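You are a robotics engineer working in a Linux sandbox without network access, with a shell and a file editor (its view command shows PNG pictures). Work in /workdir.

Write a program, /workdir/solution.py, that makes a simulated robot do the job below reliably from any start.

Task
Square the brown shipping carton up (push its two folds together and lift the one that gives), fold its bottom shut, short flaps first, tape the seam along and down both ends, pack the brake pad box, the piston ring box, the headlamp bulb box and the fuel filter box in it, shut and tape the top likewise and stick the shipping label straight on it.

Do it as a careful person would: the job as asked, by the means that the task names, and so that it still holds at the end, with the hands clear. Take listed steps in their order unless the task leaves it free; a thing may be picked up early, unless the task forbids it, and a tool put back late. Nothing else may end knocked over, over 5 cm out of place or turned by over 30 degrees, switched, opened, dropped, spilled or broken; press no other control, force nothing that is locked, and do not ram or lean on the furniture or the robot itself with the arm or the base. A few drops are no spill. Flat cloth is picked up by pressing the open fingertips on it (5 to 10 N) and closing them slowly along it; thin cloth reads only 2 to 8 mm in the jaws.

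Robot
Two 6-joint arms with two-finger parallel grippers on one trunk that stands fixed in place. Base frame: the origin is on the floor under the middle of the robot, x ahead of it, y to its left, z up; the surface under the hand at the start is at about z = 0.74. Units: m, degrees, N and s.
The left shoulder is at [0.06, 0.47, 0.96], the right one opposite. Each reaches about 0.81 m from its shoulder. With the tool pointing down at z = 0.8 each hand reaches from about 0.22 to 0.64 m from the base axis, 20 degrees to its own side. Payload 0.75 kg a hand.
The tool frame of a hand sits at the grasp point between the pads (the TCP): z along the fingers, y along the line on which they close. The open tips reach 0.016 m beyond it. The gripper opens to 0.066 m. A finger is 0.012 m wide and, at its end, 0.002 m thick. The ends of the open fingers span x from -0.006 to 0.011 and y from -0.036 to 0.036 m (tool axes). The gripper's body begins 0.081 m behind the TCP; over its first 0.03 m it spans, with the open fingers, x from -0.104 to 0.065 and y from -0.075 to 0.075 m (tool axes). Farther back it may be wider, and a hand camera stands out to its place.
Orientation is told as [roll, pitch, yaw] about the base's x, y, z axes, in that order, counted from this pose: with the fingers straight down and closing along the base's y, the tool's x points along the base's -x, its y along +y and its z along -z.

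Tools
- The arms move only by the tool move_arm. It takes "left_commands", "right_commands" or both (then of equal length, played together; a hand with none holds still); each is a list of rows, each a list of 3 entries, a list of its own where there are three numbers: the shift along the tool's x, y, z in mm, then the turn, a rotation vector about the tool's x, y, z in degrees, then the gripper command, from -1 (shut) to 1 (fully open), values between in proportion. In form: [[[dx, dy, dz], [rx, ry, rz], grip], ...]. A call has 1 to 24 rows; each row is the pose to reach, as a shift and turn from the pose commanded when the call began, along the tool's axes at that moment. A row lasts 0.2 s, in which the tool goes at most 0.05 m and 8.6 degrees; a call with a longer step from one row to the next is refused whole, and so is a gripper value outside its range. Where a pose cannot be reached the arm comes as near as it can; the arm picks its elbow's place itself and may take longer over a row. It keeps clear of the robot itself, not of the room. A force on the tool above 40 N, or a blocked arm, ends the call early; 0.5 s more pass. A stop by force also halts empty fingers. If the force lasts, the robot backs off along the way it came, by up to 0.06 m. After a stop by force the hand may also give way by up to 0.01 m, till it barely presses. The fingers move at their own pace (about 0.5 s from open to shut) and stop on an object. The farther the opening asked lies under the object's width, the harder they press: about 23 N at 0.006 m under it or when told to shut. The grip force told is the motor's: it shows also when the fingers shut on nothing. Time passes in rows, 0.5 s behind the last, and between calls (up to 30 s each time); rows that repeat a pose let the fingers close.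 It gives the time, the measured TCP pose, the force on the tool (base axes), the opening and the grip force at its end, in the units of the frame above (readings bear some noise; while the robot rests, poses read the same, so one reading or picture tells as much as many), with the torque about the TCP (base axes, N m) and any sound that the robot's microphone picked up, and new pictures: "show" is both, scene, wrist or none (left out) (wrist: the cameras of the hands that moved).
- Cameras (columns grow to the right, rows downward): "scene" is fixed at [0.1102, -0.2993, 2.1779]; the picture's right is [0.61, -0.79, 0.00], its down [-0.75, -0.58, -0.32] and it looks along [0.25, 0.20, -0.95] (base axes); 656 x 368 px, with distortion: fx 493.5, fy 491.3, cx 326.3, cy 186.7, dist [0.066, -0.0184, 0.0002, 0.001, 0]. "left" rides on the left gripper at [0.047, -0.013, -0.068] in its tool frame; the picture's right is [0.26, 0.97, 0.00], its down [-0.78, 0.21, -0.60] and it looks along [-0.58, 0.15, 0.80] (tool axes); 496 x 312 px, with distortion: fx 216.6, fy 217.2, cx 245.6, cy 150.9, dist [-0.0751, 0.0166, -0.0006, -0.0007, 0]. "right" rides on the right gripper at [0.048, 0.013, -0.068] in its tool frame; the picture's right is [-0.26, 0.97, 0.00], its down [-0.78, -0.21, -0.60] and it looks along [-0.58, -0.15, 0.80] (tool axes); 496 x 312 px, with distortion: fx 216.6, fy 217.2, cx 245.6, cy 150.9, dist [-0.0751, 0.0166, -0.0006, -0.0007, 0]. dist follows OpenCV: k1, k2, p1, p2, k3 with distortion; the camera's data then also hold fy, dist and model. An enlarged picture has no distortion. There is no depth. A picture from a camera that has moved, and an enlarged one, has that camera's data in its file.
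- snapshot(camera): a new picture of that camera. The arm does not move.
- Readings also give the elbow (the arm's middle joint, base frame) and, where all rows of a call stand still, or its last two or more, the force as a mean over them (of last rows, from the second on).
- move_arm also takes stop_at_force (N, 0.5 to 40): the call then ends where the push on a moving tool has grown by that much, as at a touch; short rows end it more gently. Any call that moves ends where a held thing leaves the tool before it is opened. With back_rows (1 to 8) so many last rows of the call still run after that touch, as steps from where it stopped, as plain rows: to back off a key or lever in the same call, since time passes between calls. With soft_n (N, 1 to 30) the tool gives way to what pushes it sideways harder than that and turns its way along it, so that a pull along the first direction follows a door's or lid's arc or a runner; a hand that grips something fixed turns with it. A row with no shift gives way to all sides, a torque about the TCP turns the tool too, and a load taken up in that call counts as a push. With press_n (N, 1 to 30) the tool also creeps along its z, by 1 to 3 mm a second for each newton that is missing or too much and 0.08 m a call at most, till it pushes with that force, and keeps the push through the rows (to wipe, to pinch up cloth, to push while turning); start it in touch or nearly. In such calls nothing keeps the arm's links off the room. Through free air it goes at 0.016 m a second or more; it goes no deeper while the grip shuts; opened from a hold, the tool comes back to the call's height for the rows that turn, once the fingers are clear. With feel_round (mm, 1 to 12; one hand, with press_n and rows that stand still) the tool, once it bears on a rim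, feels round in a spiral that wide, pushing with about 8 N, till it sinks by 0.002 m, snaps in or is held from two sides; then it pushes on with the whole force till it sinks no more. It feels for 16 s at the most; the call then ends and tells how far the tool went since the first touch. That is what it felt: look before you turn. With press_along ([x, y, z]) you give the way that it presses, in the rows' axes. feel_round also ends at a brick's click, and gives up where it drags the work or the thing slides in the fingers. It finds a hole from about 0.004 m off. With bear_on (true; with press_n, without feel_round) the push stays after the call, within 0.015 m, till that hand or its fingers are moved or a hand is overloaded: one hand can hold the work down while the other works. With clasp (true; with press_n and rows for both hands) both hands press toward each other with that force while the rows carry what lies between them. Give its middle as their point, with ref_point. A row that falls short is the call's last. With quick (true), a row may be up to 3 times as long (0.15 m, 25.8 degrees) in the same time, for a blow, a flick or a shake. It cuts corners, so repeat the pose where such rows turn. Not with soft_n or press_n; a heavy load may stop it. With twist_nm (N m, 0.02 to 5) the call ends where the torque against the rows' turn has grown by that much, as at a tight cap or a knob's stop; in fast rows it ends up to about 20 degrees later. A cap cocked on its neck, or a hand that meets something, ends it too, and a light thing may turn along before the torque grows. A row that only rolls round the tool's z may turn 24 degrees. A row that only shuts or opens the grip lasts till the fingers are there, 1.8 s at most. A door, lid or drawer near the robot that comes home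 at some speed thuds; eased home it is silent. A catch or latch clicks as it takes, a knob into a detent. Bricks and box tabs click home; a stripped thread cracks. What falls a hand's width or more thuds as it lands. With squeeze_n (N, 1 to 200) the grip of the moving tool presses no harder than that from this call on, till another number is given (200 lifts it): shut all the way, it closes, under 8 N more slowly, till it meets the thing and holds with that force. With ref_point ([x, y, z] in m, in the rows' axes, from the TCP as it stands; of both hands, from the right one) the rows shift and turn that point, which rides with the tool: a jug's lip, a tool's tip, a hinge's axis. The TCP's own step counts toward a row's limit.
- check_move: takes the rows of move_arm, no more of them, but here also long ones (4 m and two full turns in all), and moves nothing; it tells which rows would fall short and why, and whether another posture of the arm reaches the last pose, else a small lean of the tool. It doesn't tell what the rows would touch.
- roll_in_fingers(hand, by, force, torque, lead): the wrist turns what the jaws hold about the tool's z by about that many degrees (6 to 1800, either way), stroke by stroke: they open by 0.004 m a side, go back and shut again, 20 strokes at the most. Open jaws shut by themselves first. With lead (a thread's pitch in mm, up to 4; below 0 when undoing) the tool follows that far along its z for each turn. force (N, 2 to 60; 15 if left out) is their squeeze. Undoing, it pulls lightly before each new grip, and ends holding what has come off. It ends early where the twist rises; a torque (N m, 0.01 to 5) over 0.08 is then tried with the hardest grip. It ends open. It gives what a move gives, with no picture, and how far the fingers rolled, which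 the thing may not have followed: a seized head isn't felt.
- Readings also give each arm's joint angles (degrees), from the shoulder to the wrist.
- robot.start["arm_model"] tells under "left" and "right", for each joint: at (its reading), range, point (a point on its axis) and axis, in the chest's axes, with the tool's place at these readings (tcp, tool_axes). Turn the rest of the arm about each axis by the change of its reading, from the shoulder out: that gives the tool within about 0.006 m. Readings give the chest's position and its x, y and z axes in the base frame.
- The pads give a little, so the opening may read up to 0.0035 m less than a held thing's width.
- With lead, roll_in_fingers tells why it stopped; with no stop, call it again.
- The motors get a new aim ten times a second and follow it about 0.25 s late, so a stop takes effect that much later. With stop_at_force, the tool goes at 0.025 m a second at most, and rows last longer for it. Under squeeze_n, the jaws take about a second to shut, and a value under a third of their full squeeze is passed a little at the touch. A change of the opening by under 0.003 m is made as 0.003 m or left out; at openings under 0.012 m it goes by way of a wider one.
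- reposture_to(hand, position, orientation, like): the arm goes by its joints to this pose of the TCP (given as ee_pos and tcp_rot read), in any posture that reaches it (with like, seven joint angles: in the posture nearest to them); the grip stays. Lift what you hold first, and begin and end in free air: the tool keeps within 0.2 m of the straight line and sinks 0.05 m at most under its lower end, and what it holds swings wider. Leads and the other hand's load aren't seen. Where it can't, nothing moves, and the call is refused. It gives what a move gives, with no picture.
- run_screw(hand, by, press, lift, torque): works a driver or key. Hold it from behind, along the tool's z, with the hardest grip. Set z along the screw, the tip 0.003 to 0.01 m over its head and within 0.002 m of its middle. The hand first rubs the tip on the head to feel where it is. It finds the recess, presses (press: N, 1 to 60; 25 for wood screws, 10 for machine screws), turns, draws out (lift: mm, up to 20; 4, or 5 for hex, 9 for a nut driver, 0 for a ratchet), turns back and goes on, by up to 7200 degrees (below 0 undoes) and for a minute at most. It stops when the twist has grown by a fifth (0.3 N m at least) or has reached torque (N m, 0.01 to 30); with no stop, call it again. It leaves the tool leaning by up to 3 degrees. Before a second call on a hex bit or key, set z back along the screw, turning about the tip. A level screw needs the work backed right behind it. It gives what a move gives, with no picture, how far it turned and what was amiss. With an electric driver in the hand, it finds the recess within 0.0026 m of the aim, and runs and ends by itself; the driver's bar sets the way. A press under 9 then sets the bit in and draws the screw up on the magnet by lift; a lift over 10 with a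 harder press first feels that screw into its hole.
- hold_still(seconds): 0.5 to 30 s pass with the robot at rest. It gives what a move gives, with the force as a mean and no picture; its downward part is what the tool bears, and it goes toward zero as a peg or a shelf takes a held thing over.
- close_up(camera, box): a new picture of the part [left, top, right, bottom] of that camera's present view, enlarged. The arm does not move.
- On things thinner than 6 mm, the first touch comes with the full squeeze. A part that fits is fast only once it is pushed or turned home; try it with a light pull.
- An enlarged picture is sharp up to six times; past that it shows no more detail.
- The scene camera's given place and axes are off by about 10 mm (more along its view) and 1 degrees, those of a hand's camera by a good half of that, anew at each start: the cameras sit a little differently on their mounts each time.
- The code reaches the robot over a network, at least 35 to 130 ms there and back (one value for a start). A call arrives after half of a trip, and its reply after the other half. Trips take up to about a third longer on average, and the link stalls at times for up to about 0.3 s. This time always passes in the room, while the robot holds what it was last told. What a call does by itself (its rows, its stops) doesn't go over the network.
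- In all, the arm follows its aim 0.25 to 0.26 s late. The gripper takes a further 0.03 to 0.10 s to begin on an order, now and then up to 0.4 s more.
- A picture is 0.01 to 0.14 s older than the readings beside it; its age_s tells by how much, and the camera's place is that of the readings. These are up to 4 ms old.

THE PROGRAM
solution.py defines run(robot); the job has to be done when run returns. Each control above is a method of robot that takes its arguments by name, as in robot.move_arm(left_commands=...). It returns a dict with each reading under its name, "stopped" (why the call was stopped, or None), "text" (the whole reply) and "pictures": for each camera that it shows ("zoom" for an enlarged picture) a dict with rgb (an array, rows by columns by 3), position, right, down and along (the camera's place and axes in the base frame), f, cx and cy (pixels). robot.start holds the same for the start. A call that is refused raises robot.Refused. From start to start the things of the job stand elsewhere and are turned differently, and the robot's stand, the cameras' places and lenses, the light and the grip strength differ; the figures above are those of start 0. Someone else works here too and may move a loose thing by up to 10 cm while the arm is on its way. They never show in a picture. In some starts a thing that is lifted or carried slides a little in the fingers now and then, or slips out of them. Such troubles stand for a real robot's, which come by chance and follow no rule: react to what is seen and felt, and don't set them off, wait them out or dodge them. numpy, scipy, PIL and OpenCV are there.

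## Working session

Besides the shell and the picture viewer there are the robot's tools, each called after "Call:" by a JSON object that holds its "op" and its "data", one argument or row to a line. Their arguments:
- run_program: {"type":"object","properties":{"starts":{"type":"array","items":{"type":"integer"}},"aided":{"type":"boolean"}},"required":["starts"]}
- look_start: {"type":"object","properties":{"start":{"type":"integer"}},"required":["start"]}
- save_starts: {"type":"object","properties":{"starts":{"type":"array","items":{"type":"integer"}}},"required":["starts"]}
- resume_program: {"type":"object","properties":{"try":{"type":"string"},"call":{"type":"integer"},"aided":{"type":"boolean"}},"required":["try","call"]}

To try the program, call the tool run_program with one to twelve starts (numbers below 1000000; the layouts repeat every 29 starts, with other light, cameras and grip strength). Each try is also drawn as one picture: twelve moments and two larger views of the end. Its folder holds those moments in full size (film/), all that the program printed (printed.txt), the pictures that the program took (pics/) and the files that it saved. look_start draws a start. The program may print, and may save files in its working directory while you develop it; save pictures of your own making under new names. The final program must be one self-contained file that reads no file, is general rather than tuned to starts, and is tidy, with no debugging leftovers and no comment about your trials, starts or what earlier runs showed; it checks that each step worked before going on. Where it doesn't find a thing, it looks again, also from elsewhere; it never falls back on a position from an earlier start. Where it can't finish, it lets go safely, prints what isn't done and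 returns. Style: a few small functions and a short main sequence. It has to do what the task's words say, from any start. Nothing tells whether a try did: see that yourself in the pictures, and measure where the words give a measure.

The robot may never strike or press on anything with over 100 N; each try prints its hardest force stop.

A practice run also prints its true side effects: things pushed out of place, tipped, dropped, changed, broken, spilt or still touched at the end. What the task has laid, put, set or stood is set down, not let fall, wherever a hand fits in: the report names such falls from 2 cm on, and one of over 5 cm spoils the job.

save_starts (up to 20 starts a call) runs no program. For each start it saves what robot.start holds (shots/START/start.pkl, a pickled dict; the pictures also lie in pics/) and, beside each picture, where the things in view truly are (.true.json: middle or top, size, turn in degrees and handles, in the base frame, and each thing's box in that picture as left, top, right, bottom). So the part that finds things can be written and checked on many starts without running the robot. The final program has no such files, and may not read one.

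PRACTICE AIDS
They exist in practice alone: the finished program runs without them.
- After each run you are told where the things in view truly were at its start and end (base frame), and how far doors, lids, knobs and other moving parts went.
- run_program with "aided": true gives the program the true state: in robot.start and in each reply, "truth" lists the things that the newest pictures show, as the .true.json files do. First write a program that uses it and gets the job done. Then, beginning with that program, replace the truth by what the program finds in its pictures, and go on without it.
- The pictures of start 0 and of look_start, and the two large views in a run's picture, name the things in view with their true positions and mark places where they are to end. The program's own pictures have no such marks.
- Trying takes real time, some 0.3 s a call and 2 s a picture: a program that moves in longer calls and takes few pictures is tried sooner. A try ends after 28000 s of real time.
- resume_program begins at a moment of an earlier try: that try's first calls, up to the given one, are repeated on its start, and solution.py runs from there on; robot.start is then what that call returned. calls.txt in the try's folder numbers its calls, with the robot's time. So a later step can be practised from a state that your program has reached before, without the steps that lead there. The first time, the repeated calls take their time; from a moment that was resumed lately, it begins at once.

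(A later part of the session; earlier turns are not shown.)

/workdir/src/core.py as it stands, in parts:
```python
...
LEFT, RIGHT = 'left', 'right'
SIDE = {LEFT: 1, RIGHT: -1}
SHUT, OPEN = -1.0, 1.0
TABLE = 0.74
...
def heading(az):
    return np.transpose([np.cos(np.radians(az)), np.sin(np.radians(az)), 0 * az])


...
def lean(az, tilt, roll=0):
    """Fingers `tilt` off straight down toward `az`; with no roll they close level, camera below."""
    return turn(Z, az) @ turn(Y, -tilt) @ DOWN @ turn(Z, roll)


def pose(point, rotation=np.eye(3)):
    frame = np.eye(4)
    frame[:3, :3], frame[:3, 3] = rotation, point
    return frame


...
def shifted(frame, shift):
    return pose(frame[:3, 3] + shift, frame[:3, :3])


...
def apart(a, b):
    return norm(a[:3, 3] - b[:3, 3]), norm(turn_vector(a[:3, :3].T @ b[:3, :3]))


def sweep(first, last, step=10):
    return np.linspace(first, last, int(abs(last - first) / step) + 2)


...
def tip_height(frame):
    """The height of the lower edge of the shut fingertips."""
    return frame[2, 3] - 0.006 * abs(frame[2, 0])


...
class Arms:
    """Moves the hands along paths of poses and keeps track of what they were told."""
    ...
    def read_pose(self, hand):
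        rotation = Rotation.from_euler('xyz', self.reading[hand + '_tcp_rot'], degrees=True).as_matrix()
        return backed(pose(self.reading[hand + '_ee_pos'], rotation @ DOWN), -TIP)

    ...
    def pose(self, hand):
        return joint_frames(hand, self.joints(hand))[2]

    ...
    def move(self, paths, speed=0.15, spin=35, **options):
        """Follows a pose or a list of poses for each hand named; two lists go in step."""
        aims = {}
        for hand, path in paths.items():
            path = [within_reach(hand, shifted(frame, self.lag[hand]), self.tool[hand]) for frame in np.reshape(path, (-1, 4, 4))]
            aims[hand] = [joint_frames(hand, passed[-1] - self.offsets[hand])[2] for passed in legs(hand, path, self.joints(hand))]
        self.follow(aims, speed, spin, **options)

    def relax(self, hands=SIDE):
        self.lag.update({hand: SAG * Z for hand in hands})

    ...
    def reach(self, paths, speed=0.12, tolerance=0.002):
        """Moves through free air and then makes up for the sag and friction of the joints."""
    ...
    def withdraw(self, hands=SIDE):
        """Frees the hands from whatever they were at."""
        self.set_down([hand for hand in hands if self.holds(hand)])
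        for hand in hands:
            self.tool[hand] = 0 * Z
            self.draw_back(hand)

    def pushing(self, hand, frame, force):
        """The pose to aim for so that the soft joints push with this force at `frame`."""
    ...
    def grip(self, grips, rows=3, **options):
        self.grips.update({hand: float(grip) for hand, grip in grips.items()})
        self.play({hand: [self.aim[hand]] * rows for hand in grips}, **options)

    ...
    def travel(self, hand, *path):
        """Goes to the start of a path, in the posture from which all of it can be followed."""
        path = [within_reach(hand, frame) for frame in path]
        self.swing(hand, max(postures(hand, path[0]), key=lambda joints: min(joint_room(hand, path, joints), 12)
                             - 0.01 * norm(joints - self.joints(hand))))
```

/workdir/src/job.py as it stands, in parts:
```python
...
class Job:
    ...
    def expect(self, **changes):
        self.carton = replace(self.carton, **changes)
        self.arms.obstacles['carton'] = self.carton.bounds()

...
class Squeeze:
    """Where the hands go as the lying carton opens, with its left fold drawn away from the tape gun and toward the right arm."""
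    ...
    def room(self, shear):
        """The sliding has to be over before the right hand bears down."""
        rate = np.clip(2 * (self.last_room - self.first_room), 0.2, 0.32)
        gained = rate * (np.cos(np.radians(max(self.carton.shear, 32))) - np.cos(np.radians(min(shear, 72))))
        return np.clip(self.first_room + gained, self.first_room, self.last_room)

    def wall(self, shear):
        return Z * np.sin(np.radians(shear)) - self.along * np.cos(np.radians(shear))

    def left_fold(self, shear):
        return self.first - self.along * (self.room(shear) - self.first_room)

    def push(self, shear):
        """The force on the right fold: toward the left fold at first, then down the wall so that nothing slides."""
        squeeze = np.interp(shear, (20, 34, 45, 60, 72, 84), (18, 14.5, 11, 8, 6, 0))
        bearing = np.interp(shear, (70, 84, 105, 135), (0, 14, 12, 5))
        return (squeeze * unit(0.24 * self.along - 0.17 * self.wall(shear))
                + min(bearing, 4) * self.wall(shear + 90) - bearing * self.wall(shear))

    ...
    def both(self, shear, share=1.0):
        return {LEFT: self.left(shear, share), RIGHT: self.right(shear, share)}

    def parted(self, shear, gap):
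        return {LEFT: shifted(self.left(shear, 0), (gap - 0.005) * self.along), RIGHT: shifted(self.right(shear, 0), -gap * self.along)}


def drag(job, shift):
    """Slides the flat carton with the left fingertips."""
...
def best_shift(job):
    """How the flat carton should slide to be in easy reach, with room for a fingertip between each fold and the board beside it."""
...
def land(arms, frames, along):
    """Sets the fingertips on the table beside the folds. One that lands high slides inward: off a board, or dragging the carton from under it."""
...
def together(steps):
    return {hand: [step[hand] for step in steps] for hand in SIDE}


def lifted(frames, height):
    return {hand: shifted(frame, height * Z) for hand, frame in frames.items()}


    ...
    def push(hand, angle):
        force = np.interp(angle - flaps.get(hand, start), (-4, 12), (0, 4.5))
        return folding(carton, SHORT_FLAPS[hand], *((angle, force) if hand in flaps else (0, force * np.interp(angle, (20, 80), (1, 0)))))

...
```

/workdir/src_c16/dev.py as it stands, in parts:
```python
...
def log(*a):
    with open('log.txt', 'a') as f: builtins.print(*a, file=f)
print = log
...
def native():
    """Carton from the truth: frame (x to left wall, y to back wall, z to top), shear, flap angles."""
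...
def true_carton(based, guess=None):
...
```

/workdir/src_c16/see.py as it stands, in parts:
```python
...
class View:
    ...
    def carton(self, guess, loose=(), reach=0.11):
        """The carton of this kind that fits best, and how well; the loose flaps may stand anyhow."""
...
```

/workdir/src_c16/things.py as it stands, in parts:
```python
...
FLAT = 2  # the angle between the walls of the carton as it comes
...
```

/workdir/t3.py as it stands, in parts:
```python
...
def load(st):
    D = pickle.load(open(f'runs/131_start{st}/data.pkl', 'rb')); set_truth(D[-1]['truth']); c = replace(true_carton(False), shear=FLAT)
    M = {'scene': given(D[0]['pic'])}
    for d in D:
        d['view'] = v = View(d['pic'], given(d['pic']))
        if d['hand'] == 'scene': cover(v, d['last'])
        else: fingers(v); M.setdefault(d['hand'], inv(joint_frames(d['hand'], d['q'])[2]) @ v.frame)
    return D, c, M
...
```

```bash
cd /workdir; sed -n 1,400p runs/166_start1002/log.txt | sed -n '/== 1/,$p' | sed -e 's/ fl \[[^]]*\]//; s/  */ /g; s/\[ /[/g' | grep -E "touch|Trouble|reached|F\[-1[0-9]|F\[-2[0-9]" | cut -c1-130 | head -60
```

```text
 touch l 14.5 F9
 99 reached L [218 -1 15] F[-1 -1 2] g0 R [-211 -6 16] F[1 -2 1] g0 
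 touch l 3.3 F2 r 6.9 F12
 104 R [-208 2 -4] F[-10 9 11] g0 
 touch l 2.4 F2 r 1.6 F12
 112 L [210 8 -1] F[17 3 2] g0 R [-201 3 13] F[-16 1 -4] g0 (0.390,0.072) az 100 sh 2 lying tilt 0.7 z 0.756 
 114 R [-198 3 75] F[-18 0 -1] g0 (0.392,0.075) az 101 sh 2 lying tilt 1.6 z 0.787 
Trouble in trying to square the carton up: the folds did not give
 132 reached L [218 -2 16] F[-1 0 3] g0 R [-212 -5 17] F[2 -2 1] g0 
 touch l 2.4 F3 r 3.7 F8
Trouble in trying to square the carton up: a fingertip slipped off its fold
 touch l 14.7 F8
 172 reached L [224 -2 14] F[0 1 2] g0 R [-215 -6 16] F[0 0 0] g0 
 touch l 2.2 F2 r 5.2 F8
 181 L [178 0 5] F[9 1 8] g0 R [-201 6 26] F[-11 0 -4] g0 (0.385,0.094) az 99 sh 2 lying 
Trouble in trying to square the carton up: a fingertip slipped off its fold
 touch l 14.4 F9
 211 reached L [222 -1 15] F[-1 -1 2] g0 R [-216 -4 15] F[0 -1 2] g0 
 touch l 2.7 F2 r 7.5 F11
 touch l 2.4 F0 r 1.9 F14
 224 L [210 18 -1] F[15 1 2] g0 R [-201 6 14] F[-16 0 -4] g0 (0.399,0.072) az 94 sh 2 lying tilt 0.6 z 0.755 
 226 R [-198 6 75] F[-17 0 -2] g0 (0.402,0.076) az 95 sh 2 lying tilt 1.1 z 0.786 
Trouble in trying to square the carton up: the folds did not give
 244 reached L [219 -2 16] F[0 0 1] g0 R [-211 -5 18] F[2 -2 2] g0 
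 touch l 1.1 F2 r 2.2 F9
 253 L [210 9 -3] F[17 4 1] g0 R [-200 6 20] F[-16 1 -5] g0 (0.403,0.080) az 94 sh 2 lying 
 255 L [207 9 -1] F[16 2 -2] g0 R [-198 6 77] F[-16 0 -2] g0 (0.409,0.084) az 95 sh 2 lying tilt 1.2 z 0.786 
Trouble in trying to square the carton up: the folds did not give
 touch l 14.2 F10
 285 reached L [218 -1 13] F[-1 -1 0] g0 R [-211 -5 16] F[0 -2 2] g0 
 touch l 2.8 F2 r 1.6 F7
 294 L [209 10 -17] F[16 3 2] g0 R [-201 7 11] F[-15 1 -3] g0 (0.397,0.075) az 95 sh 11 lying 
 296 L [197 10 -47] F[11 0 -5] g0 R [-187 8 43] F[-10 0 0] g0 (0.398,0.083) az 94 sh 36 lying 
 298 L [137 8 -73] F[8 3 1] g0 R [-133 8 84] F[-10 5 10] g0 (0.402,-0.025) az 92 sh 86 lying 
```

```bash
cd /workdir && python3 - <<'EOF'
import json,glob
T=json.load(open(glob.glob('shots/0/pics/*scene*.true.json')[0])); T=T if isinstance(T,list) else T.get('things',T)
for t in T:
    if 'carton' in t['name']: print({k:v for k,v in t.items() if k not in('box',)})
EOF
ls shots | head -40 | tr '\n' ' '; sed -n 1,120p src/see.py
```

```text
{'name': 'brown shipping carton inside', 'top': [0.425, 0.125, 0.828], 'size': [0.228, 0.158], 'yaw': -90.0}
{'name': 'brown shipping carton left bottom flap', 'centre': [0.38, 0.16, 0.749], 'handles': [[0.345, 0.133, 0.75]], 'moves': 'turns', 'axis': [0.0, -1.0, 0.03], 'pivot': [0.423, 0.16, 0.749], 'now': 0.0, 'shut_open': [90.0, 0.0]}
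{'name': 'brown shipping carton front bottom flap', 'centre': [0.376, 0.125, 0.742], 'handles': [[0.341, 0.164, 0.742]], 'moves': 'turns', 'axis': [0.0, 1.0, 0.0], 'pivot': [0.419, 0.125, 0.742], 'now': 0.0, 'shut_open': [90.0, 0.0]}
{'name': 'brown shipping carton left wall', 'centre': [0.47, 0.16, 0.749], 'moves': 'turns', 'axis': [-1.0, 0.0, 0.0], 'pivot': [0.47, 0.075, 0.75], 'now': 2.0, 'shut_open': [90.0, 0.0]}
{'name': 'brown shipping carton back bottom flap', 'centre': [0.376, -0.045, 0.752], 'handles': [[0.341, -0.084, 0.752]], 'moves': 'turns', 'axis': [0.0, -1.0, 0.0], 'pivot': [0.419, -0.045, 0.752], 'now': 0.0, 'shut_open': [90.0, 0.0]}
{'name': 'brown shipping carton back wall', 'centre': [0.47, -0.045, 0.752], 'moves': 'turns', 'axis': [-1.0, 0.0, 0.0], 'pivot': [0.47, -0.165, 0.75], 'now': 178.0, 'shut_open': [90.0, 0.0]}
{'name': 'brown shipping carton left top flap', 'centre': [0.56, 0.16, 0.749], 'handles': [[0.595, 0.16, 0.749]], 'moves': 'turns', 'axis': [0.0, 1.0, -0.03], 'pivot': [0.517, 0.16, 0.749], 'now': 0.0, 'shut_open': [90.0, 0.0]}
{'name': 'brown shipping carton front top flap', 'centre': [0.564, 0.125, 0.742], 'handles': [[0.599, 0.125, 0.742]], 'moves': 'turns', 'axis': [0.0, -1.0, 0.0], 'pivot': [0.521, 0.125, 0.742], 'now': 0.0, 'shut_open': [90.0, 0.0]}
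{'name': 'brown shipping carton back top flap', 'centre': [0.564, -0.045, 0.752], 'handles': [[0.599, -0.045, 0.752]], 'moves': 'turns', 'axis': [0.0, 1.0, 0.0], 'pivot': [0.521, -0.045, 0.752], 'now': 0.0, 'shut_open': [90.0, 0.0]}
0 1 10 11 12 13 14 15 16 17 18 19 2 20 21 22 23 24 25 26 27 28 3 4 5 6 7 8 9 

def panel(frame, xs, ys):
    """The corners of a rectangle in a frame's xy plane."""
    return at(frame, [(xs[i], ys[j], 0) for i, j in ((0, 0), (1, 0), (1, 1), (0, 1))])


def sheet(size, frame=np.eye(4)):
    return panel(frame, size[0] * vec(-0.5, 0.5), size[1] * vec(-0.5, 0.5))


def block(size):
    return [sheet(np.roll(size, -k - 1), pose(side * size[k] / 2 * axis, np.roll(np.eye(3), -k - 1, 1)))
            for k, axis in enumerate((X, Y, Z)) for side in (-1, 1)]


def circle(centre, radius):
    """Slivers along a level circle."""
    return [panel(pose(centre, turn(Z, az)), (radius, radius + 1e-4), radius * vec(-0.2, 0.2)) for az in np.arange(0, 360, 22.5)]


def carton_faces(carton, eye):
    """The walls and flaps, each on the side of the card that faces the eye; tape hides the seam."""
    sealed = carton.taped and carton.shut
    faces = [sheet(size, carton.frame @ pose(FACE * Z)) for size in ((0.236, 0.178), (0.24, 0.048)) if sealed]
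    for flap in (FAR, RIGHT_FLAP) if carton.shear == FLAT else range(4):
        (half, depth), angle = (0.085, 0.094) if flap in (NEAR, FAR) else (0.12, 0.102), carton.flaps[flap]
        wall = carton.hinge(flap) @ pose(0 * Z, turn(Y, -90))
        parts = [(wall, (-depth, 0), half)] + [(wall, (-depth - FLAP, -depth), half - 0.003)] * (not carton.based)
        parts += [(wall @ pose(0 * Z, turn(Y, -angle)), (-0.002 * (angle > 70), FLAP), half - 0.003)] * (not sealed)
        for frame, xs, width in parts:
            faces.append(panel(backed(frame, 0.002 * np.sign(frame[:3, 2] @ (frame[:3, 3] - eye))), xs, (-width, width)))
    return faces


def gun_faces():
    roll = [face for up, radius in ((0.025, 0.054), (0.025, 0.037), (-0.024, 0.054)) for face in circle(vec(-0.104, 0.061, up), radius)]
    plate = [(x, y, -0.029) for x, y in ((-0.178, 0.017), (0, -0.003), (-0.073, 0.074), (-0.178, 0.074))]
    return [*block(vec(0.125, 0.02, 0.032)) + vec(-0.229, 0.035, 0), *roll, plate]


# ---------------------------------------------------------------- seeing

SCENE = 'scene'
DIRECTIONS, BLURS = 12, (1, 2.5, 6, 15)
FINE, MEDIUM, COARSE = range(3)
USUAL_ERRORS = np.concatenate([(0.004, 0.004, 0.008, 0.5, 0.5, 0.5)] * 2 + [(0.01, 0.01, 0.015, 1, 1, 1)]  # of the cameras' mounts,
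                              + [(1.3, 0.8, 0.8, 2.5, 1.5, 2.5)] * 2 + [(0.03, 0.03, 3)])  # the joints and the carton's place
HUES = {BRAKE: (8, 16, 0.25), RING: (140, 30, 0.25), BULB: (81, 13, 0.58), FILTER: (-130, 35, 0.1)}  # middle, half width, least depth


def place_of(frame):
    return vec(*frame[:2, 3], azimuth(frame[:3, 0]))


def second(pair):
    return pair[1]


def camera_frame(picture):
    return pose(picture['position'], np.column_stack([picture[axis] for axis in ('right', 'down', 'along')]))


def in_sight(eye, points, faces):
    """Which points no face hides."""
    origins, sides, rays = faces[:, 0] - eye, faces[:, (1, 3)] - faces[:, :1], points - eye
    normals = np.cross(sides[:, 0], sides[:, 1])
    shares = (origins * normals).sum(1) / (rays @ normals.T + 1e-15)
    hidden = (1 - shares) * norm(rays, axis=1, keepdims=True) > 0.0035
    for side in sides.swapaxes(0, 1):
        hidden &= np.abs((shares * (rays @ side.T) - (origins * side).sum(1)) / (side ** 2).sum(1) - 0.5) < 0.5
    return ~hidden.any(1)


class View:
    """A picture, freed of distortion, and the place of its camera. A shape is a function from values to faces."""

    def __init__(self, picture, frame):
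        self.focal, self.centre = vec(picture['f'], picture.get('fy', picture['f'])), vec(picture['cx'], picture['cy'])
        lens = np.vstack([np.c_[np.diag(self.focal), self.centre], Z])
        self.rgb = cv2.undistort(picture['rgb'], lens, picture.get('dist', np.zeros(5))).astype(np.float32)
        self.frame, self.covered = frame, np.zeros(self.rgb.shape[:2], np.uint8)

    @property
    def eye(self):
        return self.frame[:3, 3]

    def pixels(self, points):
        local = at(inv(self.frame), points)
        return local[..., :2] / np.maximum(local[..., 2:], 0.01) * self.focal + self.centre

    def on_level(self, pixel, height):
        """Where the ray through a pixel meets a level plane."""
        ray = self.frame[:3, :3] @ np.append((pixel - self.centre) / self.focal, 1)
        return self.eye + ray * (height - self.eye[2]) / ray[2]

    @staticmethod
    def sample(image, pixels):
        return cv2.remap(image, np.float32(pixels).reshape(1, -1, 2), None, cv2.INTER_NEAREST)[0]

    @cached_property
    def colour(self):
        """Brightness, red against green and green against blue, as logarithms so that shade changes only the first."""
        red, green, blue = cv2.split(np.log(cv2.GaussianBlur(self.rgb, (0, 0), 0.8) + 12))
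        return cv2.merge([green, red - green, green - blue])

    @cached_property
    def edges(self):
        """For each blur and direction, how much more edge there is at a pixel than around it: a step, a crease or a row of flutes."""
        def slope(image, x, y):
            return cv2.filter2D(image, -1, (x * np.outer((1, 2, 1), (-1, 0, 1)) + y * np.outer((-1, 0, 1), (1, 2, 1))) / 8)

        colour, spots = self.colour * np.float32((1, 2, 2)), np.dstack(np.meshgrid(*[np.arange(-8.0, 9)] * 2))
        maps = np.zeros((3, DIRECTIONS, *np.add(self.covered.shape, 2)), np.float16)
        for k, (x, y, _) in enumerate(heading(np.arange(0, 180, 180 / DIRECTIONS))):
            line, ripple = np.exp(-(spots @ (x, y)) ** 2 - (spots ** 2).sum(2) / 32), slope(colour[..., 0], y, -x)
            step, mean, size = (cv2.filter2D(image, -1, line / line.sum()) for image in (slope(colour, x, y), ripple, np.abs(ripple)))
            edge = np.hypot(norm(step, axis=2), 2 * slope(step[..., 0], x, y)) + 1.5 * (size - np.abs(mean))
            edge /= cv2.GaussianBlur(edge, (0, 0), 3) + 2 * np.median(edge)
            blurred = [cv2.GaussianBlur(edge, (0, 0), blur) for blur in BLURS]
```

```bash
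cd /workdir && cat > x16.py <<'EOF'
P = {}
def _left(self, shear, share=1.0):
    tilt = P.get('lt') or min(np.interp(self.room(shear), (0.115, 0.145, 0.17, 0.21), (12, 20, 20, 36)), np.interp(shear, (34, 60), (20, 36)))
    P['tilt'] = round(tilt)
    risen = np.interp(shear, (20, 40), (0, 1))
    frame = pose(self.left_fold(shear) + 0.003 * self.along + 0.005 * risen * Z, self.pitch @ lean(self.carton.az + 180, tilt))
    return self.arms.pushing(LEFT, frame, -share * self.push(min(shear, 70)) * (1, 1, 0) - 7 * (share > 0) * (1 - risen) * Z)
def _right(self, shear, share=1.0):
    fold = self.left_fold(shear) - 0.244 * self.along + 0.17 * self.wall(shear) + 0.008 * Z
    frame = pose(fold, self.pitch @ lean(self.carton.az, np.interp(shear, (30, 80), (P.get('rt', 14), -35)), 90))
    return self.arms.pushing(RIGHT, frame @ pose((0, -0.005, 0.013)), share * self.push(shear))
Squeeze.left, Squeeze.right = _left, _right
def state(job):
    job.arms.robot.snapshot(camera='scene'); N, s = native(); r = job.arms.reading
    al = heading(job.carton.az)
    return s, f"{s:.1f}/{abs(np.degrees(np.arcsin(N[2, 0]))):.0f}({r['left_ft_force'] @ al:.0f},{-(r['right_ft_force'] @ al):.0f})"
def trial(job):
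    arms = job.arms
    arms.robot.snapshot(camera='scene'); job.expect(**{**vars(true_carton(False)), 'shear': FLAT, 'flaps': (0, 0, 0, 0)})
    if norm(shift := best_shift(job)) > 0.025:
        arms.withdraw(); drag(job, shift); arms.robot.snapshot(camera='scene'); job.expect(**{**vars(true_carton(False)), 'shear': FLAT, 'flaps': (0, 0, 0, 0)})
    squeeze = Squeeze(job); parted = squeeze.parted(2, 0.01)
    arms.grip({LEFT: SHUT, RIGHT: SHUT}, 1)
    for hand, frame in parted.items():
        if apart(arms.pose(hand), frame)[0] > 0.08: arms.travel(hand, shifted(frame, 0.09 * Z), frame, *(squeeze.both(shear)[hand] for shear in sweep(2, 86)))
    arms.reach(lifted(parted, 0.02))
    land(arms, parted, squeeze.along); arms.lag[RIGHT] += P.get('rise', 0) * Z
    out = []
    for shear, share in P.get('seq', ((2, .45), (9, .55), (11, .75), (11, 1))):
        arms.move(squeeze.both(shear, share), 0.045, 20); s, t = state(job); out.append(t)
        if s > 3.2: break
    arms.move(together([squeeze.both(8, 0.45), lifted(parted, 0.008), lifted(parted, 0.03)]), 0.06); arms.relax()
    log('TRIAL', {k: v for k, v in P.items() if k != 'seq'}, *out, '->', state(job)[1], 'tips', *(round(1000 * (tip_height(arms.pose(h)) - TABLE)) for h in SIDE))
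Arms.touch = _touch
def square_up(job):
    for p in TRIALS:
        P.clear(); P.update(p)
        try: trial(job)
        except Trouble as t: log('trouble', p, t); job.arms.withdraw()
STEPS = tuple((w, square_up if k == 1 else s) for k, (w, s) in enumerate(STEPS))
TRIALS = [{}, dict(rt=4), dict(rt=-6), dict(rt=24), dict(lt=12), dict(lt=20), dict(lt=28), dict(lt=12, rt=4), dict(lt=20, rt=4), dict(lt=28, rt=4)]
EOF
./b.py -r 166:1000:1,166:1001:1,166:1002:1 -x x16.py
```

```text
resume 166_start1000 call 76
resume 166_start1001 call 71
resume 166_start1002 call 75
```

Call:
{"op": "resume_program", "data": {
  "try": "166_start1000",
  "call": 76,
  "aided": true
}}

```text
start 1000: the program ran to its end; ended at 417 s after 205 calls; force stops 0; side effects: none; picture: runs/167_start1000/film.png
truly, at the start (base frame, m): brake pad box middle [0.339, -0.423, 0.764], turned 15.0 degrees; brown shipping carton inside top [0.361, -0.004, 0.828], turned -77.0 degrees; piston ring box middle [0.37, -0.517, 0.76], turned 22.0 degrees; headlamp bulb box middle [0.481, -0.375, 0.769], turned 19.0 degrees; fuel filter box middle [0.513, -0.47, 0.768], turned 17.0 degrees; shipping label middle [0.51, 0.419, 0.824], turned -87.0 degrees; brown shipping carton left bottom flap middle [0.309, 0.019, 0.749], turned to 0.0 degrees (shut 90.0, open 0.0); brown shipping carton left wall middle [0.396, 0.04, 0.749], turned to 2.0 degrees (shut 90.0, open 0.0); brown shipping carton front bottom flap middle [0.313, -0.016, 0.742], turned to 0.0 degrees (shut 90.0, open 0.0); brown shipping carton left top flap middle [0.484, 0.061, 0.749], turned to 0.0 degrees (shut 90.0, open 0.0); brown shipping carton front top flap middle [0.496, 0.028, 0.742], turned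 to 0.0 degrees (shut 90.0, open 0.0); brown shipping carton back bottom flap middle [0.352, -0.181, 0.752], turned to 0.0 degrees (shut 90.0, open 0.0); brown shipping carton back wall middle [0.444, -0.159, 0.752], turned to 178.0 degrees (shut 90.0, open 0.0); brown shipping carton back top flap middle [0.535, -0.138, 0.752], turned to 0.0 degrees (shut 90.0, open 0.0); red tape gun middle [0.455, 0.27, 0.778], turned 3.0 degrees; spares board middle [0.435, -0.443, 0.75], turned -71.0 degrees
truly, at the end (base frame, m): brake pad box middle [0.339, -0.423, 0.764], turned 15.0 degrees; brown shipping carton inside top [0.328, 0.005, 0.828], turned -79.0 degrees; piston ring box middle [0.37, -0.517, 0.76], turned 22.0 degrees; headlamp bulb box middle [0.481, -0.375, 0.769], turned 19.0 degrees; fuel filter box middle [0.513, -0.47, 0.768], turned 17.0 degrees; shipping label middle [0.51, 0.419, 0.824], turned -87.0 degrees; brown shipping carton left wall middle [0.365, 0.047, 0.749], turned to 2.0 degrees (shut 90.0, open 0.0); brown shipping carton right wall middle [0.409, -0.189, 0.745], turned to 2.0 degrees (shut 90.0, open 0.0); brown shipping carton left bottom flap middle [0.277, 0.031, 0.748], turned to 0.2 degrees (shut 90.0, open 0.0); brown shipping carton left top flap middle [0.454, 0.064, 0.749], turned to 0.1 degrees (shut 90.0, open 0.0); brown shipping carton back wall middle [0.403, -0.154, 0.752], turned to 178.0 degrees (shut 90.0, open 0.0); spares board middle [0.435, -0.443, 0.75], turned -71.0 degrees; brown shipping carton front bottom flap middle [0.279, -0.004, 0.742], turned to 0.0 degrees (shut 90.0, open 0.0); brown shipping carton back bottom flap middle [0.311, -0.171, 0.751], turned to 0.4 degrees (shut 90.0, open 0.0); brown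 shipping carton front top flap middle [0.464, 0.03, 0.742], turned to 0.1 degrees (shut 90.0, open 0.0); brown shipping carton back top flap middle [0.495, -0.137, 0.751], turned to 0.4 degrees (shut 90.0, open 0.0)
truly, parts that move: brown shipping carton left bottom flap turns from 90 (shut) to 0 (open) degrees: 0 at the start, 0 to 0.2 on the way, 0.2 at the end; brown shipping carton left wall turns from 90 (shut) to 0 (open) degrees: 2 at the start, 2 to 10.1 on the way, 2 at the end; brown shipping carton front bottom flap turns from 90 (shut) to 0 (open) degrees: 0 at the start, 0 to 0.1 on the way, 0 at the end; brown shipping carton left top flap turns from 90 (shut) to 0 (open) degrees: 0 at the start, 0 to 0.1 on the way, 0.1 at the end; brown shipping carton front top flap turns from 90 (shut) to 0 (open) degrees: 0 at the start, 0 to 0.2 on the way, 0.1 at the end; brown shipping carton back bottom flap turns from 90 (shut) to 0 (open) degrees: 0 at the start, 0 to 0.5 on the way, 0.4 at the end; brown shipping carton back wall turns from 90 (shut) to 0 (open) degrees: 178 at the start, 169.9 to 178 on the way, 178 at the end; brown shipping carton back top flap turns from 90 (shut) to 0 (open) degrees: 0 at the start, 0 to 0.5 on the way, 0.4 at the end
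```

Call:
{"op": "resume_program", "data": {
  "try": "166_start1002",
  "call": 75,
  "aided": true
}}

```text
start 1002: the program ran to its end; ended at 401 s after 206 calls; force stops 1, the hardest at 45 N; side effects: none; picture: runs/168_start1002/film.png
truly, at the start (base frame, m): brake pad box middle [0.452, -0.417, 0.764], turned 99.0 degrees; brown shipping carton inside top [0.327, 0.12, 0.828], turned -79.0 degrees; piston ring box middle [0.549, -0.394, 0.76], turned 106.0 degrees; headlamp bulb box middle [0.417, -0.271, 0.769], turned 104.0 degrees; fuel filter box middle [0.515, -0.248, 0.768], turned 101.0 degrees; shipping label middle [0.514, 0.558, 0.824], turned -86.0 degrees; brown shipping carton back bottom flap middle [0.311, -0.056, 0.752], turned to 0.0 degrees (shut 90.0, open 0.0); brown shipping carton back wall middle [0.403, -0.039, 0.752], turned to 178.0 degrees (shut 90.0, open 0.0); brown shipping carton left bottom flap middle [0.276, 0.146, 0.749], turned to 0.0 degrees (shut 90.0, open 0.0); brown shipping carton left wall middle [0.364, 0.163, 0.749], turned to 2.0 degrees (shut 90.0, open 0.0); spares board middle [0.481, -0.322, 0.75], turned 13.0 degrees; brown shipping carton front bottom flap middle [0.279, 0.11, 0.742], turned to 0.0 degrees (shut 90.0, open 0.0); brown shipping carton left top flap middle [0.453, 0.179, 0.749], turned to 0.0 degrees (shut 90.0, open 0.0); brown shipping carton back top flap middle [0.495, -0.021, 0.752], turned to 0.0 degrees (shut 90.0, open 0.0); brown shipping carton front top flap middle [0.463, 0.146, 0.742], turned to 0.0 degrees (shut 90.0, open 0.0); red tape gun middle [0.462, 0.407, 0.778], turned 4.0 degrees
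truly, at the end (base frame, m): brake pad box middle [0.452, -0.417, 0.764], turned 99.0 degrees; brown shipping carton inside top [0.343, 0.153, 0.828], turned -84.0 degrees; piston ring box middle [0.549, -0.394, 0.76], turned 106.0 degrees; headlamp bulb box middle [0.417, -0.271, 0.769], turned 104.0 degrees; fuel filter box middle [0.515, -0.248, 0.768], turned 101.0 degrees; shipping label middle [0.514, 0.558, 0.824], turned -86.0 degrees; brown shipping carton left wall middle [0.383, 0.193, 0.749], turned to 2.0 degrees (shut 90.0, open 0.0); brown shipping carton right wall middle [0.41, -0.046, 0.745], turned to 2.0 degrees (shut 90.0, open 0.0); brown shipping carton left bottom flap middle [0.294, 0.183, 0.749], turned to 0.1 degrees (shut 90.0, open 0.0); brown shipping carton right bottom flap middle [0.321, -0.056, 0.745], turned to -0.0 degrees (shut 90.0, open 0.0); brown shipping carton back wall middle [0.406, -0.011, 0.752], turned to 178.0 degrees (shut 90.0, open 0.0); brown shipping carton left top flap middle [0.473, 0.203, 0.749], turned to 0.1 degrees (shut 90.0, open 0.0); brown shipping carton front bottom flap middle [0.294, 0.148, 0.742], turned to 0.1 degrees (shut 90.0, open 0.0); brown shipping carton back bottom flap middle [0.313, -0.021, 0.751], turned to 0.4 degrees (shut 90.0, open 0.0); brown shipping carton back top flap middle [0.499, 0.0, 0.751], turned to 0.4 degrees (shut 90.0, open 0.0); spares board middle [0.481, -0.323, 0.75], turned 13.0 degrees
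truly, parts that move: brown shipping carton back bottom flap turns from 90 (shut) to 0 (open) degrees: 0 at the start, 0 to 0.4 on the way, 0.4 at the end; brown shipping carton back wall turns from 90 (shut) to 0 (open) degrees: 178 at the start, 171.8 to 178 on the way, 178 at the end; brown shipping carton left bottom flap turns from 90 (shut) to 0 (open) degrees: 0 at the start, 0 to 0.1 on the way, 0.1 at the end; brown shipping carton left wall turns from 90 (shut) to 0 (open) degrees: 2 at the start, 2 to 8.2 on the way, 2 at the end; brown shipping carton front bottom flap turns from 90 (shut) to 0 (open) degrees: 0 at the start, 0 to 0.2 on the way, 0.1 at the end; brown shipping carton left top flap turns from 90 (shut) to 0 (open) degrees: 0 at the start, 0 to 0.1 on the way, 0.1 at the end; brown shipping carton back top flap turns from 90 (shut) to 0 (open) degrees: 0 at the start, 0 to 0.4 on the way, 0.4 at the end; brown shipping carton front top flap turns from 90 (shut) to 0 (open) degrees: 0 at the start, 0 to 0.4 on the way, 0.3 at the end
```

```bash
cd /workdir && cat runs/167_start1000/log.txt runs/168_start1002/log.txt | cut -c1-200
```

```text
== 1 square_up 80 t=195
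TRIAL {'tilt': 14} 2.0/0(10,6) 2.0/2(12,7) 2.0/3(12,13) 2.0/3(20,17) -> 2.0/0(-5,-0) tips 28 27
TRIAL {'rt': 4, 'tilt': 12} 2.0/0(11,7) 2.0/2(14,10) 2.0/3(16,13) 2.0/2(22,17) -> 2.0/0(-3,-0) tips 30 27
TRIAL {'rt': -6, 'tilt': 12} 2.0/0(11,8) 2.0/2(13,8) 2.0/2(14,13) 2.0/2(24,19) -> 2.0/0(-3,-1) tips 27 27
TRIAL {'rt': 24, 'tilt': 18} 2.0/0(11,6) 2.0/2(11,7) 2.0/3(11,12) 2.0/3(7,6) -> 2.0/0(-4,-2) tips 29 26
TRIAL {'lt': 12, 'tilt': 12} 2.0/0(7,5) 2.0/2(10,6) 2.0/3(15,9) 2.0/3(23,17) -> 2.0/0(-5,-0) tips 29 29
TRIAL {'lt': 20, 'tilt': 20} 2.0/0(10,5) 2.0/2(9,7) 2.0/3(14,10) 10.1/1(18,15) -> 2.0/0(-5,-0) tips 29 29
TRIAL {'lt': 28, 'tilt': 28} 2.0/0(7,5) 2.0/2(9,6) 2.0/3(12,10) 2.0/3(14,14) -> 2.0/0(-3,-1) tips 30 29
TRIAL {'lt': 12, 'rt': 4, 'tilt': 12} 2.0/0(10,7) 2.0/2(11,9) 2.0/3(9,7) 2.0/0(4,-1) -> 2.0/0(-3,-1) tips 30 28
TRIAL {'lt': 20, 'rt': 4, 'tilt': 20} 2.0/0(5,3) 2.0/2(6,4) 2.0/3(7,8) 2.0/0(2,-1) -> 2.0/0(-4,-0) tips 28 30
TRIAL {'lt': 28, 'rt': 4, 'tilt': 28} 2.0/0(9,8) 2.0/2(10,8) 2.0/3(11,11) 2.0/3(16,17) -> 2.0/0(-3,-2) tips 28 30
== end call 281 t 416.5
== 1 square_up 79 t=189
TRIAL {'tilt': 12} 2.0/0(8,9) 2.0/1(8,8) 2.0/2(11,12) 2.0/2(16,17) -> 2.0/0(-1,-2) tips 32 27
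TRIAL {'rt': 4, 'tilt': 12} 2.0/0(10,10) 2.0/1(11,6) 2.0/2(15,14) 2.1/2(19,19) -> 2.0/0(-1,-4) tips 31 28
TRIAL {'rt': -6, 'tilt': 12} 2.0/0(9,11) 2.0/1(9,7) 2.0/2(15,13) 2.0/2(18,15) -> 2.0/0(-3,-3) tips 31 27
TRIAL {'rt': 24, 'tilt': 12} 2.0/0(6,6) 2.0/1(6,7) 2.0/2(13,10) 2.0/2(16,17) -> 2.0/0(-3,-3) tips 30 28
TRIAL {'lt': 12, 'tilt': 12} 2.0/0(7,8) 2.0/1(8,8) 2.0/2(14,14) 2.0/2(17,15) -> 2.0/0(-2,-3) tips 30 26
TRIAL {'lt': 20, 'tilt': 20} 2.0/0(8,7) 2.0/1(7,7) 2.0/2(13,13) 8.2/0(19,18) -> 2.0/0(-2,-1) tips 30 26
TRIAL {'lt': 28, 'tilt': 28} 2.0/0(8,10) 2.0/1(9,5) 2.0/2(14,12) 2.0/2(18,18) -> 2.0/0(-2,-4) tips 31 27
TRIAL {'lt': 12, 'rt': 4, 'tilt': 12} 2.0/1(10,11) 2.0/1(9,9) 2.0/2(13,13) 2.1/2(18,19) -> 2.0/0(-4,-5) tips 30 25
   NOTE 236 left hand out of reach, approached as far as the arm can: row 2 (row 2: the arm can't take that pose from this posture; short by 0.005 m and 2.0 degrees)
TRIAL {'lt': 20, 'rt': 4, 'tilt': 20} 2.0/0(5,8) 2.0/1(6,4) 2.0/2(2,8) 5.4/0(3,8) -> 2.0/0(-2,-3) tips 34 27
   NOTE 271 stopped in row 5 (left hand): the force on the tool passed its limit at 45 N (the readings are from after the stop); the commanded pose is now the measured one
TRIAL {'lt': 28, 'rt': 4, 'tilt': 28} 2.0/0(9,5) 2.0/1(8,5) 2.0/1(11,11) 5.2/0(17,16) -> 2.0/0(-2,-4) tips 29 28
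== end call 281 t 400.4
```

```bash
cd /workdir && python3 - <<'EOF'
s=open('x16.py').read()
s=s[:s.index('TRIALS = [')]
s=s.replace("((2, .45), (9, .55), (11, .75), (11, 1))","((2, .45), (9, .55), (11, .8), (11, 1), (11, 1.2), (11, 1.4), (11, 1.6))")
s=s.replace("out.append(t)","out.append(t + (' G%d,%d' % tuple(1000 * apart(arms.aim[h], arms.read_pose(h))[0] for h in SIDE)) * (share > 1.3))")
s+='''MOST_GIVE = .12
TRIALS = [dict(lt=12), dict(lt=16), dict(lt=20), dict(lt=24), dict(lt=12, rt=9), dict(lt=16, rt=9), dict(lt=20, rt=9), dict(lt=16, rise=.004), dict(lt=16, rt=19), dict(lt=16, rt=24, rise=.006)]
'''
open('x16.py','w').write(s)
EOF
./b.py -r 166:1000:1,166:1001:1,166:1002:1 -x x16.py
```

```text
resume 166_start1000 call 76
resume 166_start1001 call 71
resume 166_start1002 call 75
```

Call:
{"op": "resume_program", "data": {
  "try": "166_start1000",
  "call": 76,
  "aided": true
}}

```text
start 1000: the program ran to its end; ended at 457 s after 238 calls; force stops 9, the hardest at 46 N; side effects: none; picture: runs/169_start1000/film.png
truly, at the start (base frame, m): brake pad box middle [0.339, -0.423, 0.764], turned 15.0 degrees; brown shipping carton inside top [0.361, -0.004, 0.828], turned -77.0 degrees; piston ring box middle [0.37, -0.517, 0.76], turned 22.0 degrees; headlamp bulb box middle [0.481, -0.375, 0.769], turned 19.0 degrees; fuel filter box middle [0.513, -0.47, 0.768], turned 17.0 degrees; shipping label middle [0.51, 0.419, 0.824], turned -87.0 degrees; brown shipping carton left bottom flap middle [0.309, 0.019, 0.749], turned to 0.0 degrees (shut 90.0, open 0.0); brown shipping carton left wall middle [0.396, 0.04, 0.749], turned to 2.0 degrees (shut 90.0, open 0.0); brown shipping carton front bottom flap middle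 [0.313, -0.016, 0.742], turned to 0.0 degrees (shut 90.0, open 0.0); brown shipping carton left top flap middle [0.484, 0.061, 0.749], turned to 0.0 degrees (shut 90.0, open 0.0); brown shipping carton front top flap middle [0.496, 0.028, 0.742], turned to 0.0 degrees (shut 90.0, open 0.0); brown shipping carton back bottom flap middle [0.352, -0.181, 0.752], turned to 0.0 degrees (shut 90.0, open 0.0); brown shipping carton back wall middle [0.444, -0.159, 0.752], turned to 178.0 degrees (shut 90.0, open 0.0); brown shipping carton back top flap middle [0.535, -0.138, 0.752], turned to 0.0 degrees (shut 90.0, open 0.0); red tape gun middle [0.455, 0.27, 0.778], turned 3.0 degrees; spares board middle [0.435, -0.443, 0.75], turned -71.0 degrees
truly, at the end (base frame, m): brake pad box middle [0.339, -0.423, 0.764], turned 15.0 degrees; brown shipping carton inside top [0.391, -0.003, 0.829], turned -77.0 degrees; piston ring box middle [0.37, -0.517, 0.76], turned 22.0 degrees; headlamp bulb box middle [0.481, -0.375, 0.769], turned 19.0 degrees; fuel filter box middle [0.513, -0.47, 0.768], turned 17.0 degrees; shipping label middle [0.51, 0.419, 0.824], turned -87.0 degrees; brown shipping carton left wall middle [0.427, 0.041, 0.749], turned to 2.0 degrees (shut 90.0, open 0.0); brown shipping carton left bottom flap middle [0.339, 0.02, 0.749], turned to 0.1 degrees (shut 90.0, open 0.0); red tape gun middle [0.455, 0.27, 0.778], turned 3.0 degrees; brown shipping carton left top flap middle [0.514, 0.062, 0.749], turned to 0.1 degrees (shut 90.0, open 0.0); brown shipping carton right wall middle [0.482, -0.192, 0.745], turned to 2.0 degrees (shut 90.0, open 0.0); brown shipping carton front bottom flap middle [0.344, -0.015, 0.742], turned to 0.1 degrees (shut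 90.0, open 0.0); spares board middle [0.435, -0.443, 0.75], turned -71.0 degrees; brown shipping carton back wall middle [0.474, -0.158, 0.752], turned to 178.0 degrees (shut 90.0, open 0.0); brown shipping carton right top flap middle [0.57, -0.171, 0.745], turned to -0.1 degrees (shut 90.0, open 0.0); brown shipping carton front top flap middle [0.526, 0.029, 0.742], turned to 0.2 degrees (shut 90.0, open 0.0)
truly, parts that move: brown shipping carton left bottom flap turns from 90 (shut) to 0 (open) degrees: 0 at the start, 0 to 0.1 on the way, 0.1 at the end; brown shipping carton left wall turns from 90 (shut) to 0 (open) degrees: 2 at the start, 2 to 10.8 on the way, 2 at the end; brown shipping carton front bottom flap turns from 90 (shut) to 0 (open) degrees: 0 at the start, 0 to 0.4 on the way, 0.1 at the end; brown shipping carton left top flap turns from 90 (shut) to 0 (open) degrees: 0 at the start, 0 to 0.1 on the way, 0.1 at the end; brown shipping carton front top flap turns from 90 (shut) to 0 (open) degrees: 0 at the start, 0 to 0.3 on the way, 0.2 at the end; brown shipping carton back bottom flap turns from 90 (shut) to 0 (open) degrees: 0 at the start, 0 to 0.4 on the way, 0.4 at the end; brown shipping carton back wall turns from 90 (shut) to 0 (open) degrees: 178 at the start, 169.2 to 178 on the way, 178 at the end; brown shipping carton back top flap turns from 90 (shut) to 0 (open) degrees: 0 at the start, 0 to 0.4 on the way, 0.4 at the end
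```

Call:
{"op": "resume_program", "data": {
  "try": "166_start1001",
  "call": 71,
  "aided": true
}}

```text
start 1001: the program ran to its end; ended at 330 s after 183 calls; force stops 0; side effects: none; picture: runs/170_start1001/film.png
truly, at the start (base frame, m): brake pad box middle [0.449, -0.461, 0.764], turned -91.0 degrees; brown shipping carton inside top [0.301, -0.066, 0.828], turned -87.0 degrees; piston ring box middle [0.349, -0.467, 0.76], turned -84.0 degrees; headlamp bulb box middle [0.458, -0.611, 0.769], turned -86.0 degrees; fuel filter box middle [0.358, -0.617, 0.768], turned -89.0 degrees; shipping label middle [0.468, 0.368, 0.824], turned -87.0 degrees; brown shipping carton left bottom flap middle [0.254, -0.033, 0.749], turned to 0.0 degrees (shut 90.0, open 0.0); brown shipping carton left wall middle [0.344, -0.029, 0.749], turned to 2.0 degrees (shut 90.0, open 0.0); brown shipping carton front bottom flap middle [0.252, -0.069, 0.742], turned to 0.0 degrees (shut 90.0, open 0.0); brown shipping carton left top flap middle [0.434, -0.025, 0.749], turned to 0.0 degrees (shut 90.0, open 0.0); brown shipping carton front top flap middle [0.439, -0.06, 0.742], turned to 0.0 degrees (shut 90.0, open 0.0); brown shipping carton back wall middle [0.354, -0.234, 0.752], turned to 178.0 degrees (shut 90.0, open 0.0); brown shipping carton back bottom flap middle [0.26, -0.238, 0.752], turned to 0.0 degrees (shut 90.0, open 0.0); brown shipping carton back top flap middle [0.447, -0.229, 0.752], turned to 0.0 degrees (shut 90.0, open 0.0); spares board middle [0.404, -0.549, 0.75], turned -177.0 degrees; red tape gun middle [0.415, 0.218, 0.778], turned 3.0 degrees
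truly, at the end (base frame, m): brake pad box middle [0.449, -0.461, 0.764], turned -91.0 degrees; brown shipping carton inside top [0.403, -0.052, 0.828], turned -84.0 degrees; piston ring box middle [0.349, -0.467, 0.76], turned -84.0 degrees; headlamp bulb box middle [0.458, -0.611, 0.769], turned -86.0 degrees; fuel filter box middle [0.358, -0.617, 0.768], turned -89.0 degrees; shipping label middle [0.468, 0.368, 0.824], turned -87.0 degrees; red tape gun middle [0.415, 0.218, 0.778], turned 3.0 degrees; brown shipping carton left wall middle [0.444, -0.013, 0.749], turned to 2.0 degrees (shut 90.0, open 0.0); brown shipping carton left bottom flap middle [0.355, -0.022, 0.748], turned to 0.2 degrees (shut 90.0, open 0.0); brown shipping carton left top flap middle [0.534, -0.003, 0.748], turned to 0.2 degrees (shut 90.0, open 0.0); brown shipping carton right wall middle [0.468, -0.252, 0.745], turned to 2.0 degrees (shut 90.0, open 0.0); brown shipping carton front bottom flap middle [0.354, -0.057, 0.742], turned to 0.1 degrees (shut 90.0, open 0.0); brown shipping carton back wall middle [0.465, -0.217, 0.752], turned to 178.0 degrees (shut 90.0, open 0.0); brown shipping carton front top flap middle [0.541, -0.038, 0.742], turned to 0.1 degrees (shut 90.0, open 0.0); tape board middle [0.413, 0.283, 0.75], turned -87.0 degrees; brown shipping carton back bottom flap middle [0.371, -0.226, 0.751], turned to 0.4 degrees (shut 90.0, open 0.0)
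truly, parts that move: brown shipping carton left bottom flap turns from 90 (shut) to 0 (open) degrees: 0 at the start, 0 to 0.2 on the way, 0.2 at the end; brown shipping carton left wall turns from 90 (shut) to 0 (open) degrees: 2 at the start, 2 to 10.6 on the way, 2 at the end; brown shipping carton front bottom flap turns from 90 (shut) to 0 (open) degrees: 0 at the start, 0 to 0.3 on the way, 0.1 at the end; brown shipping carton left top flap turns from 90 (shut) to 0 (open) degrees: 0 at the start, 0 to 0.2 on the way, 0.2 at the end; brown shipping carton front top flap turns from 90 (shut) to 0 (open) degrees: 0 at the start, 0 to 0.3 on the way, 0.1 at the end; brown shipping carton back wall turns from 90 (shut) to 0 (open) degrees: 178 at the start, 169.4 to 178 on the way, 178 at the end; brown shipping carton back bottom flap turns from 90 (shut) to 0 (open) degrees: 0 at the start, 0 to 0.4 on the way, 0.4 at the end; brown shipping carton back top flap turns from 90 (shut) to 0 (open) degrees: 0 at the start, 0 to 0.4 on the way, 0.4 at the end
```

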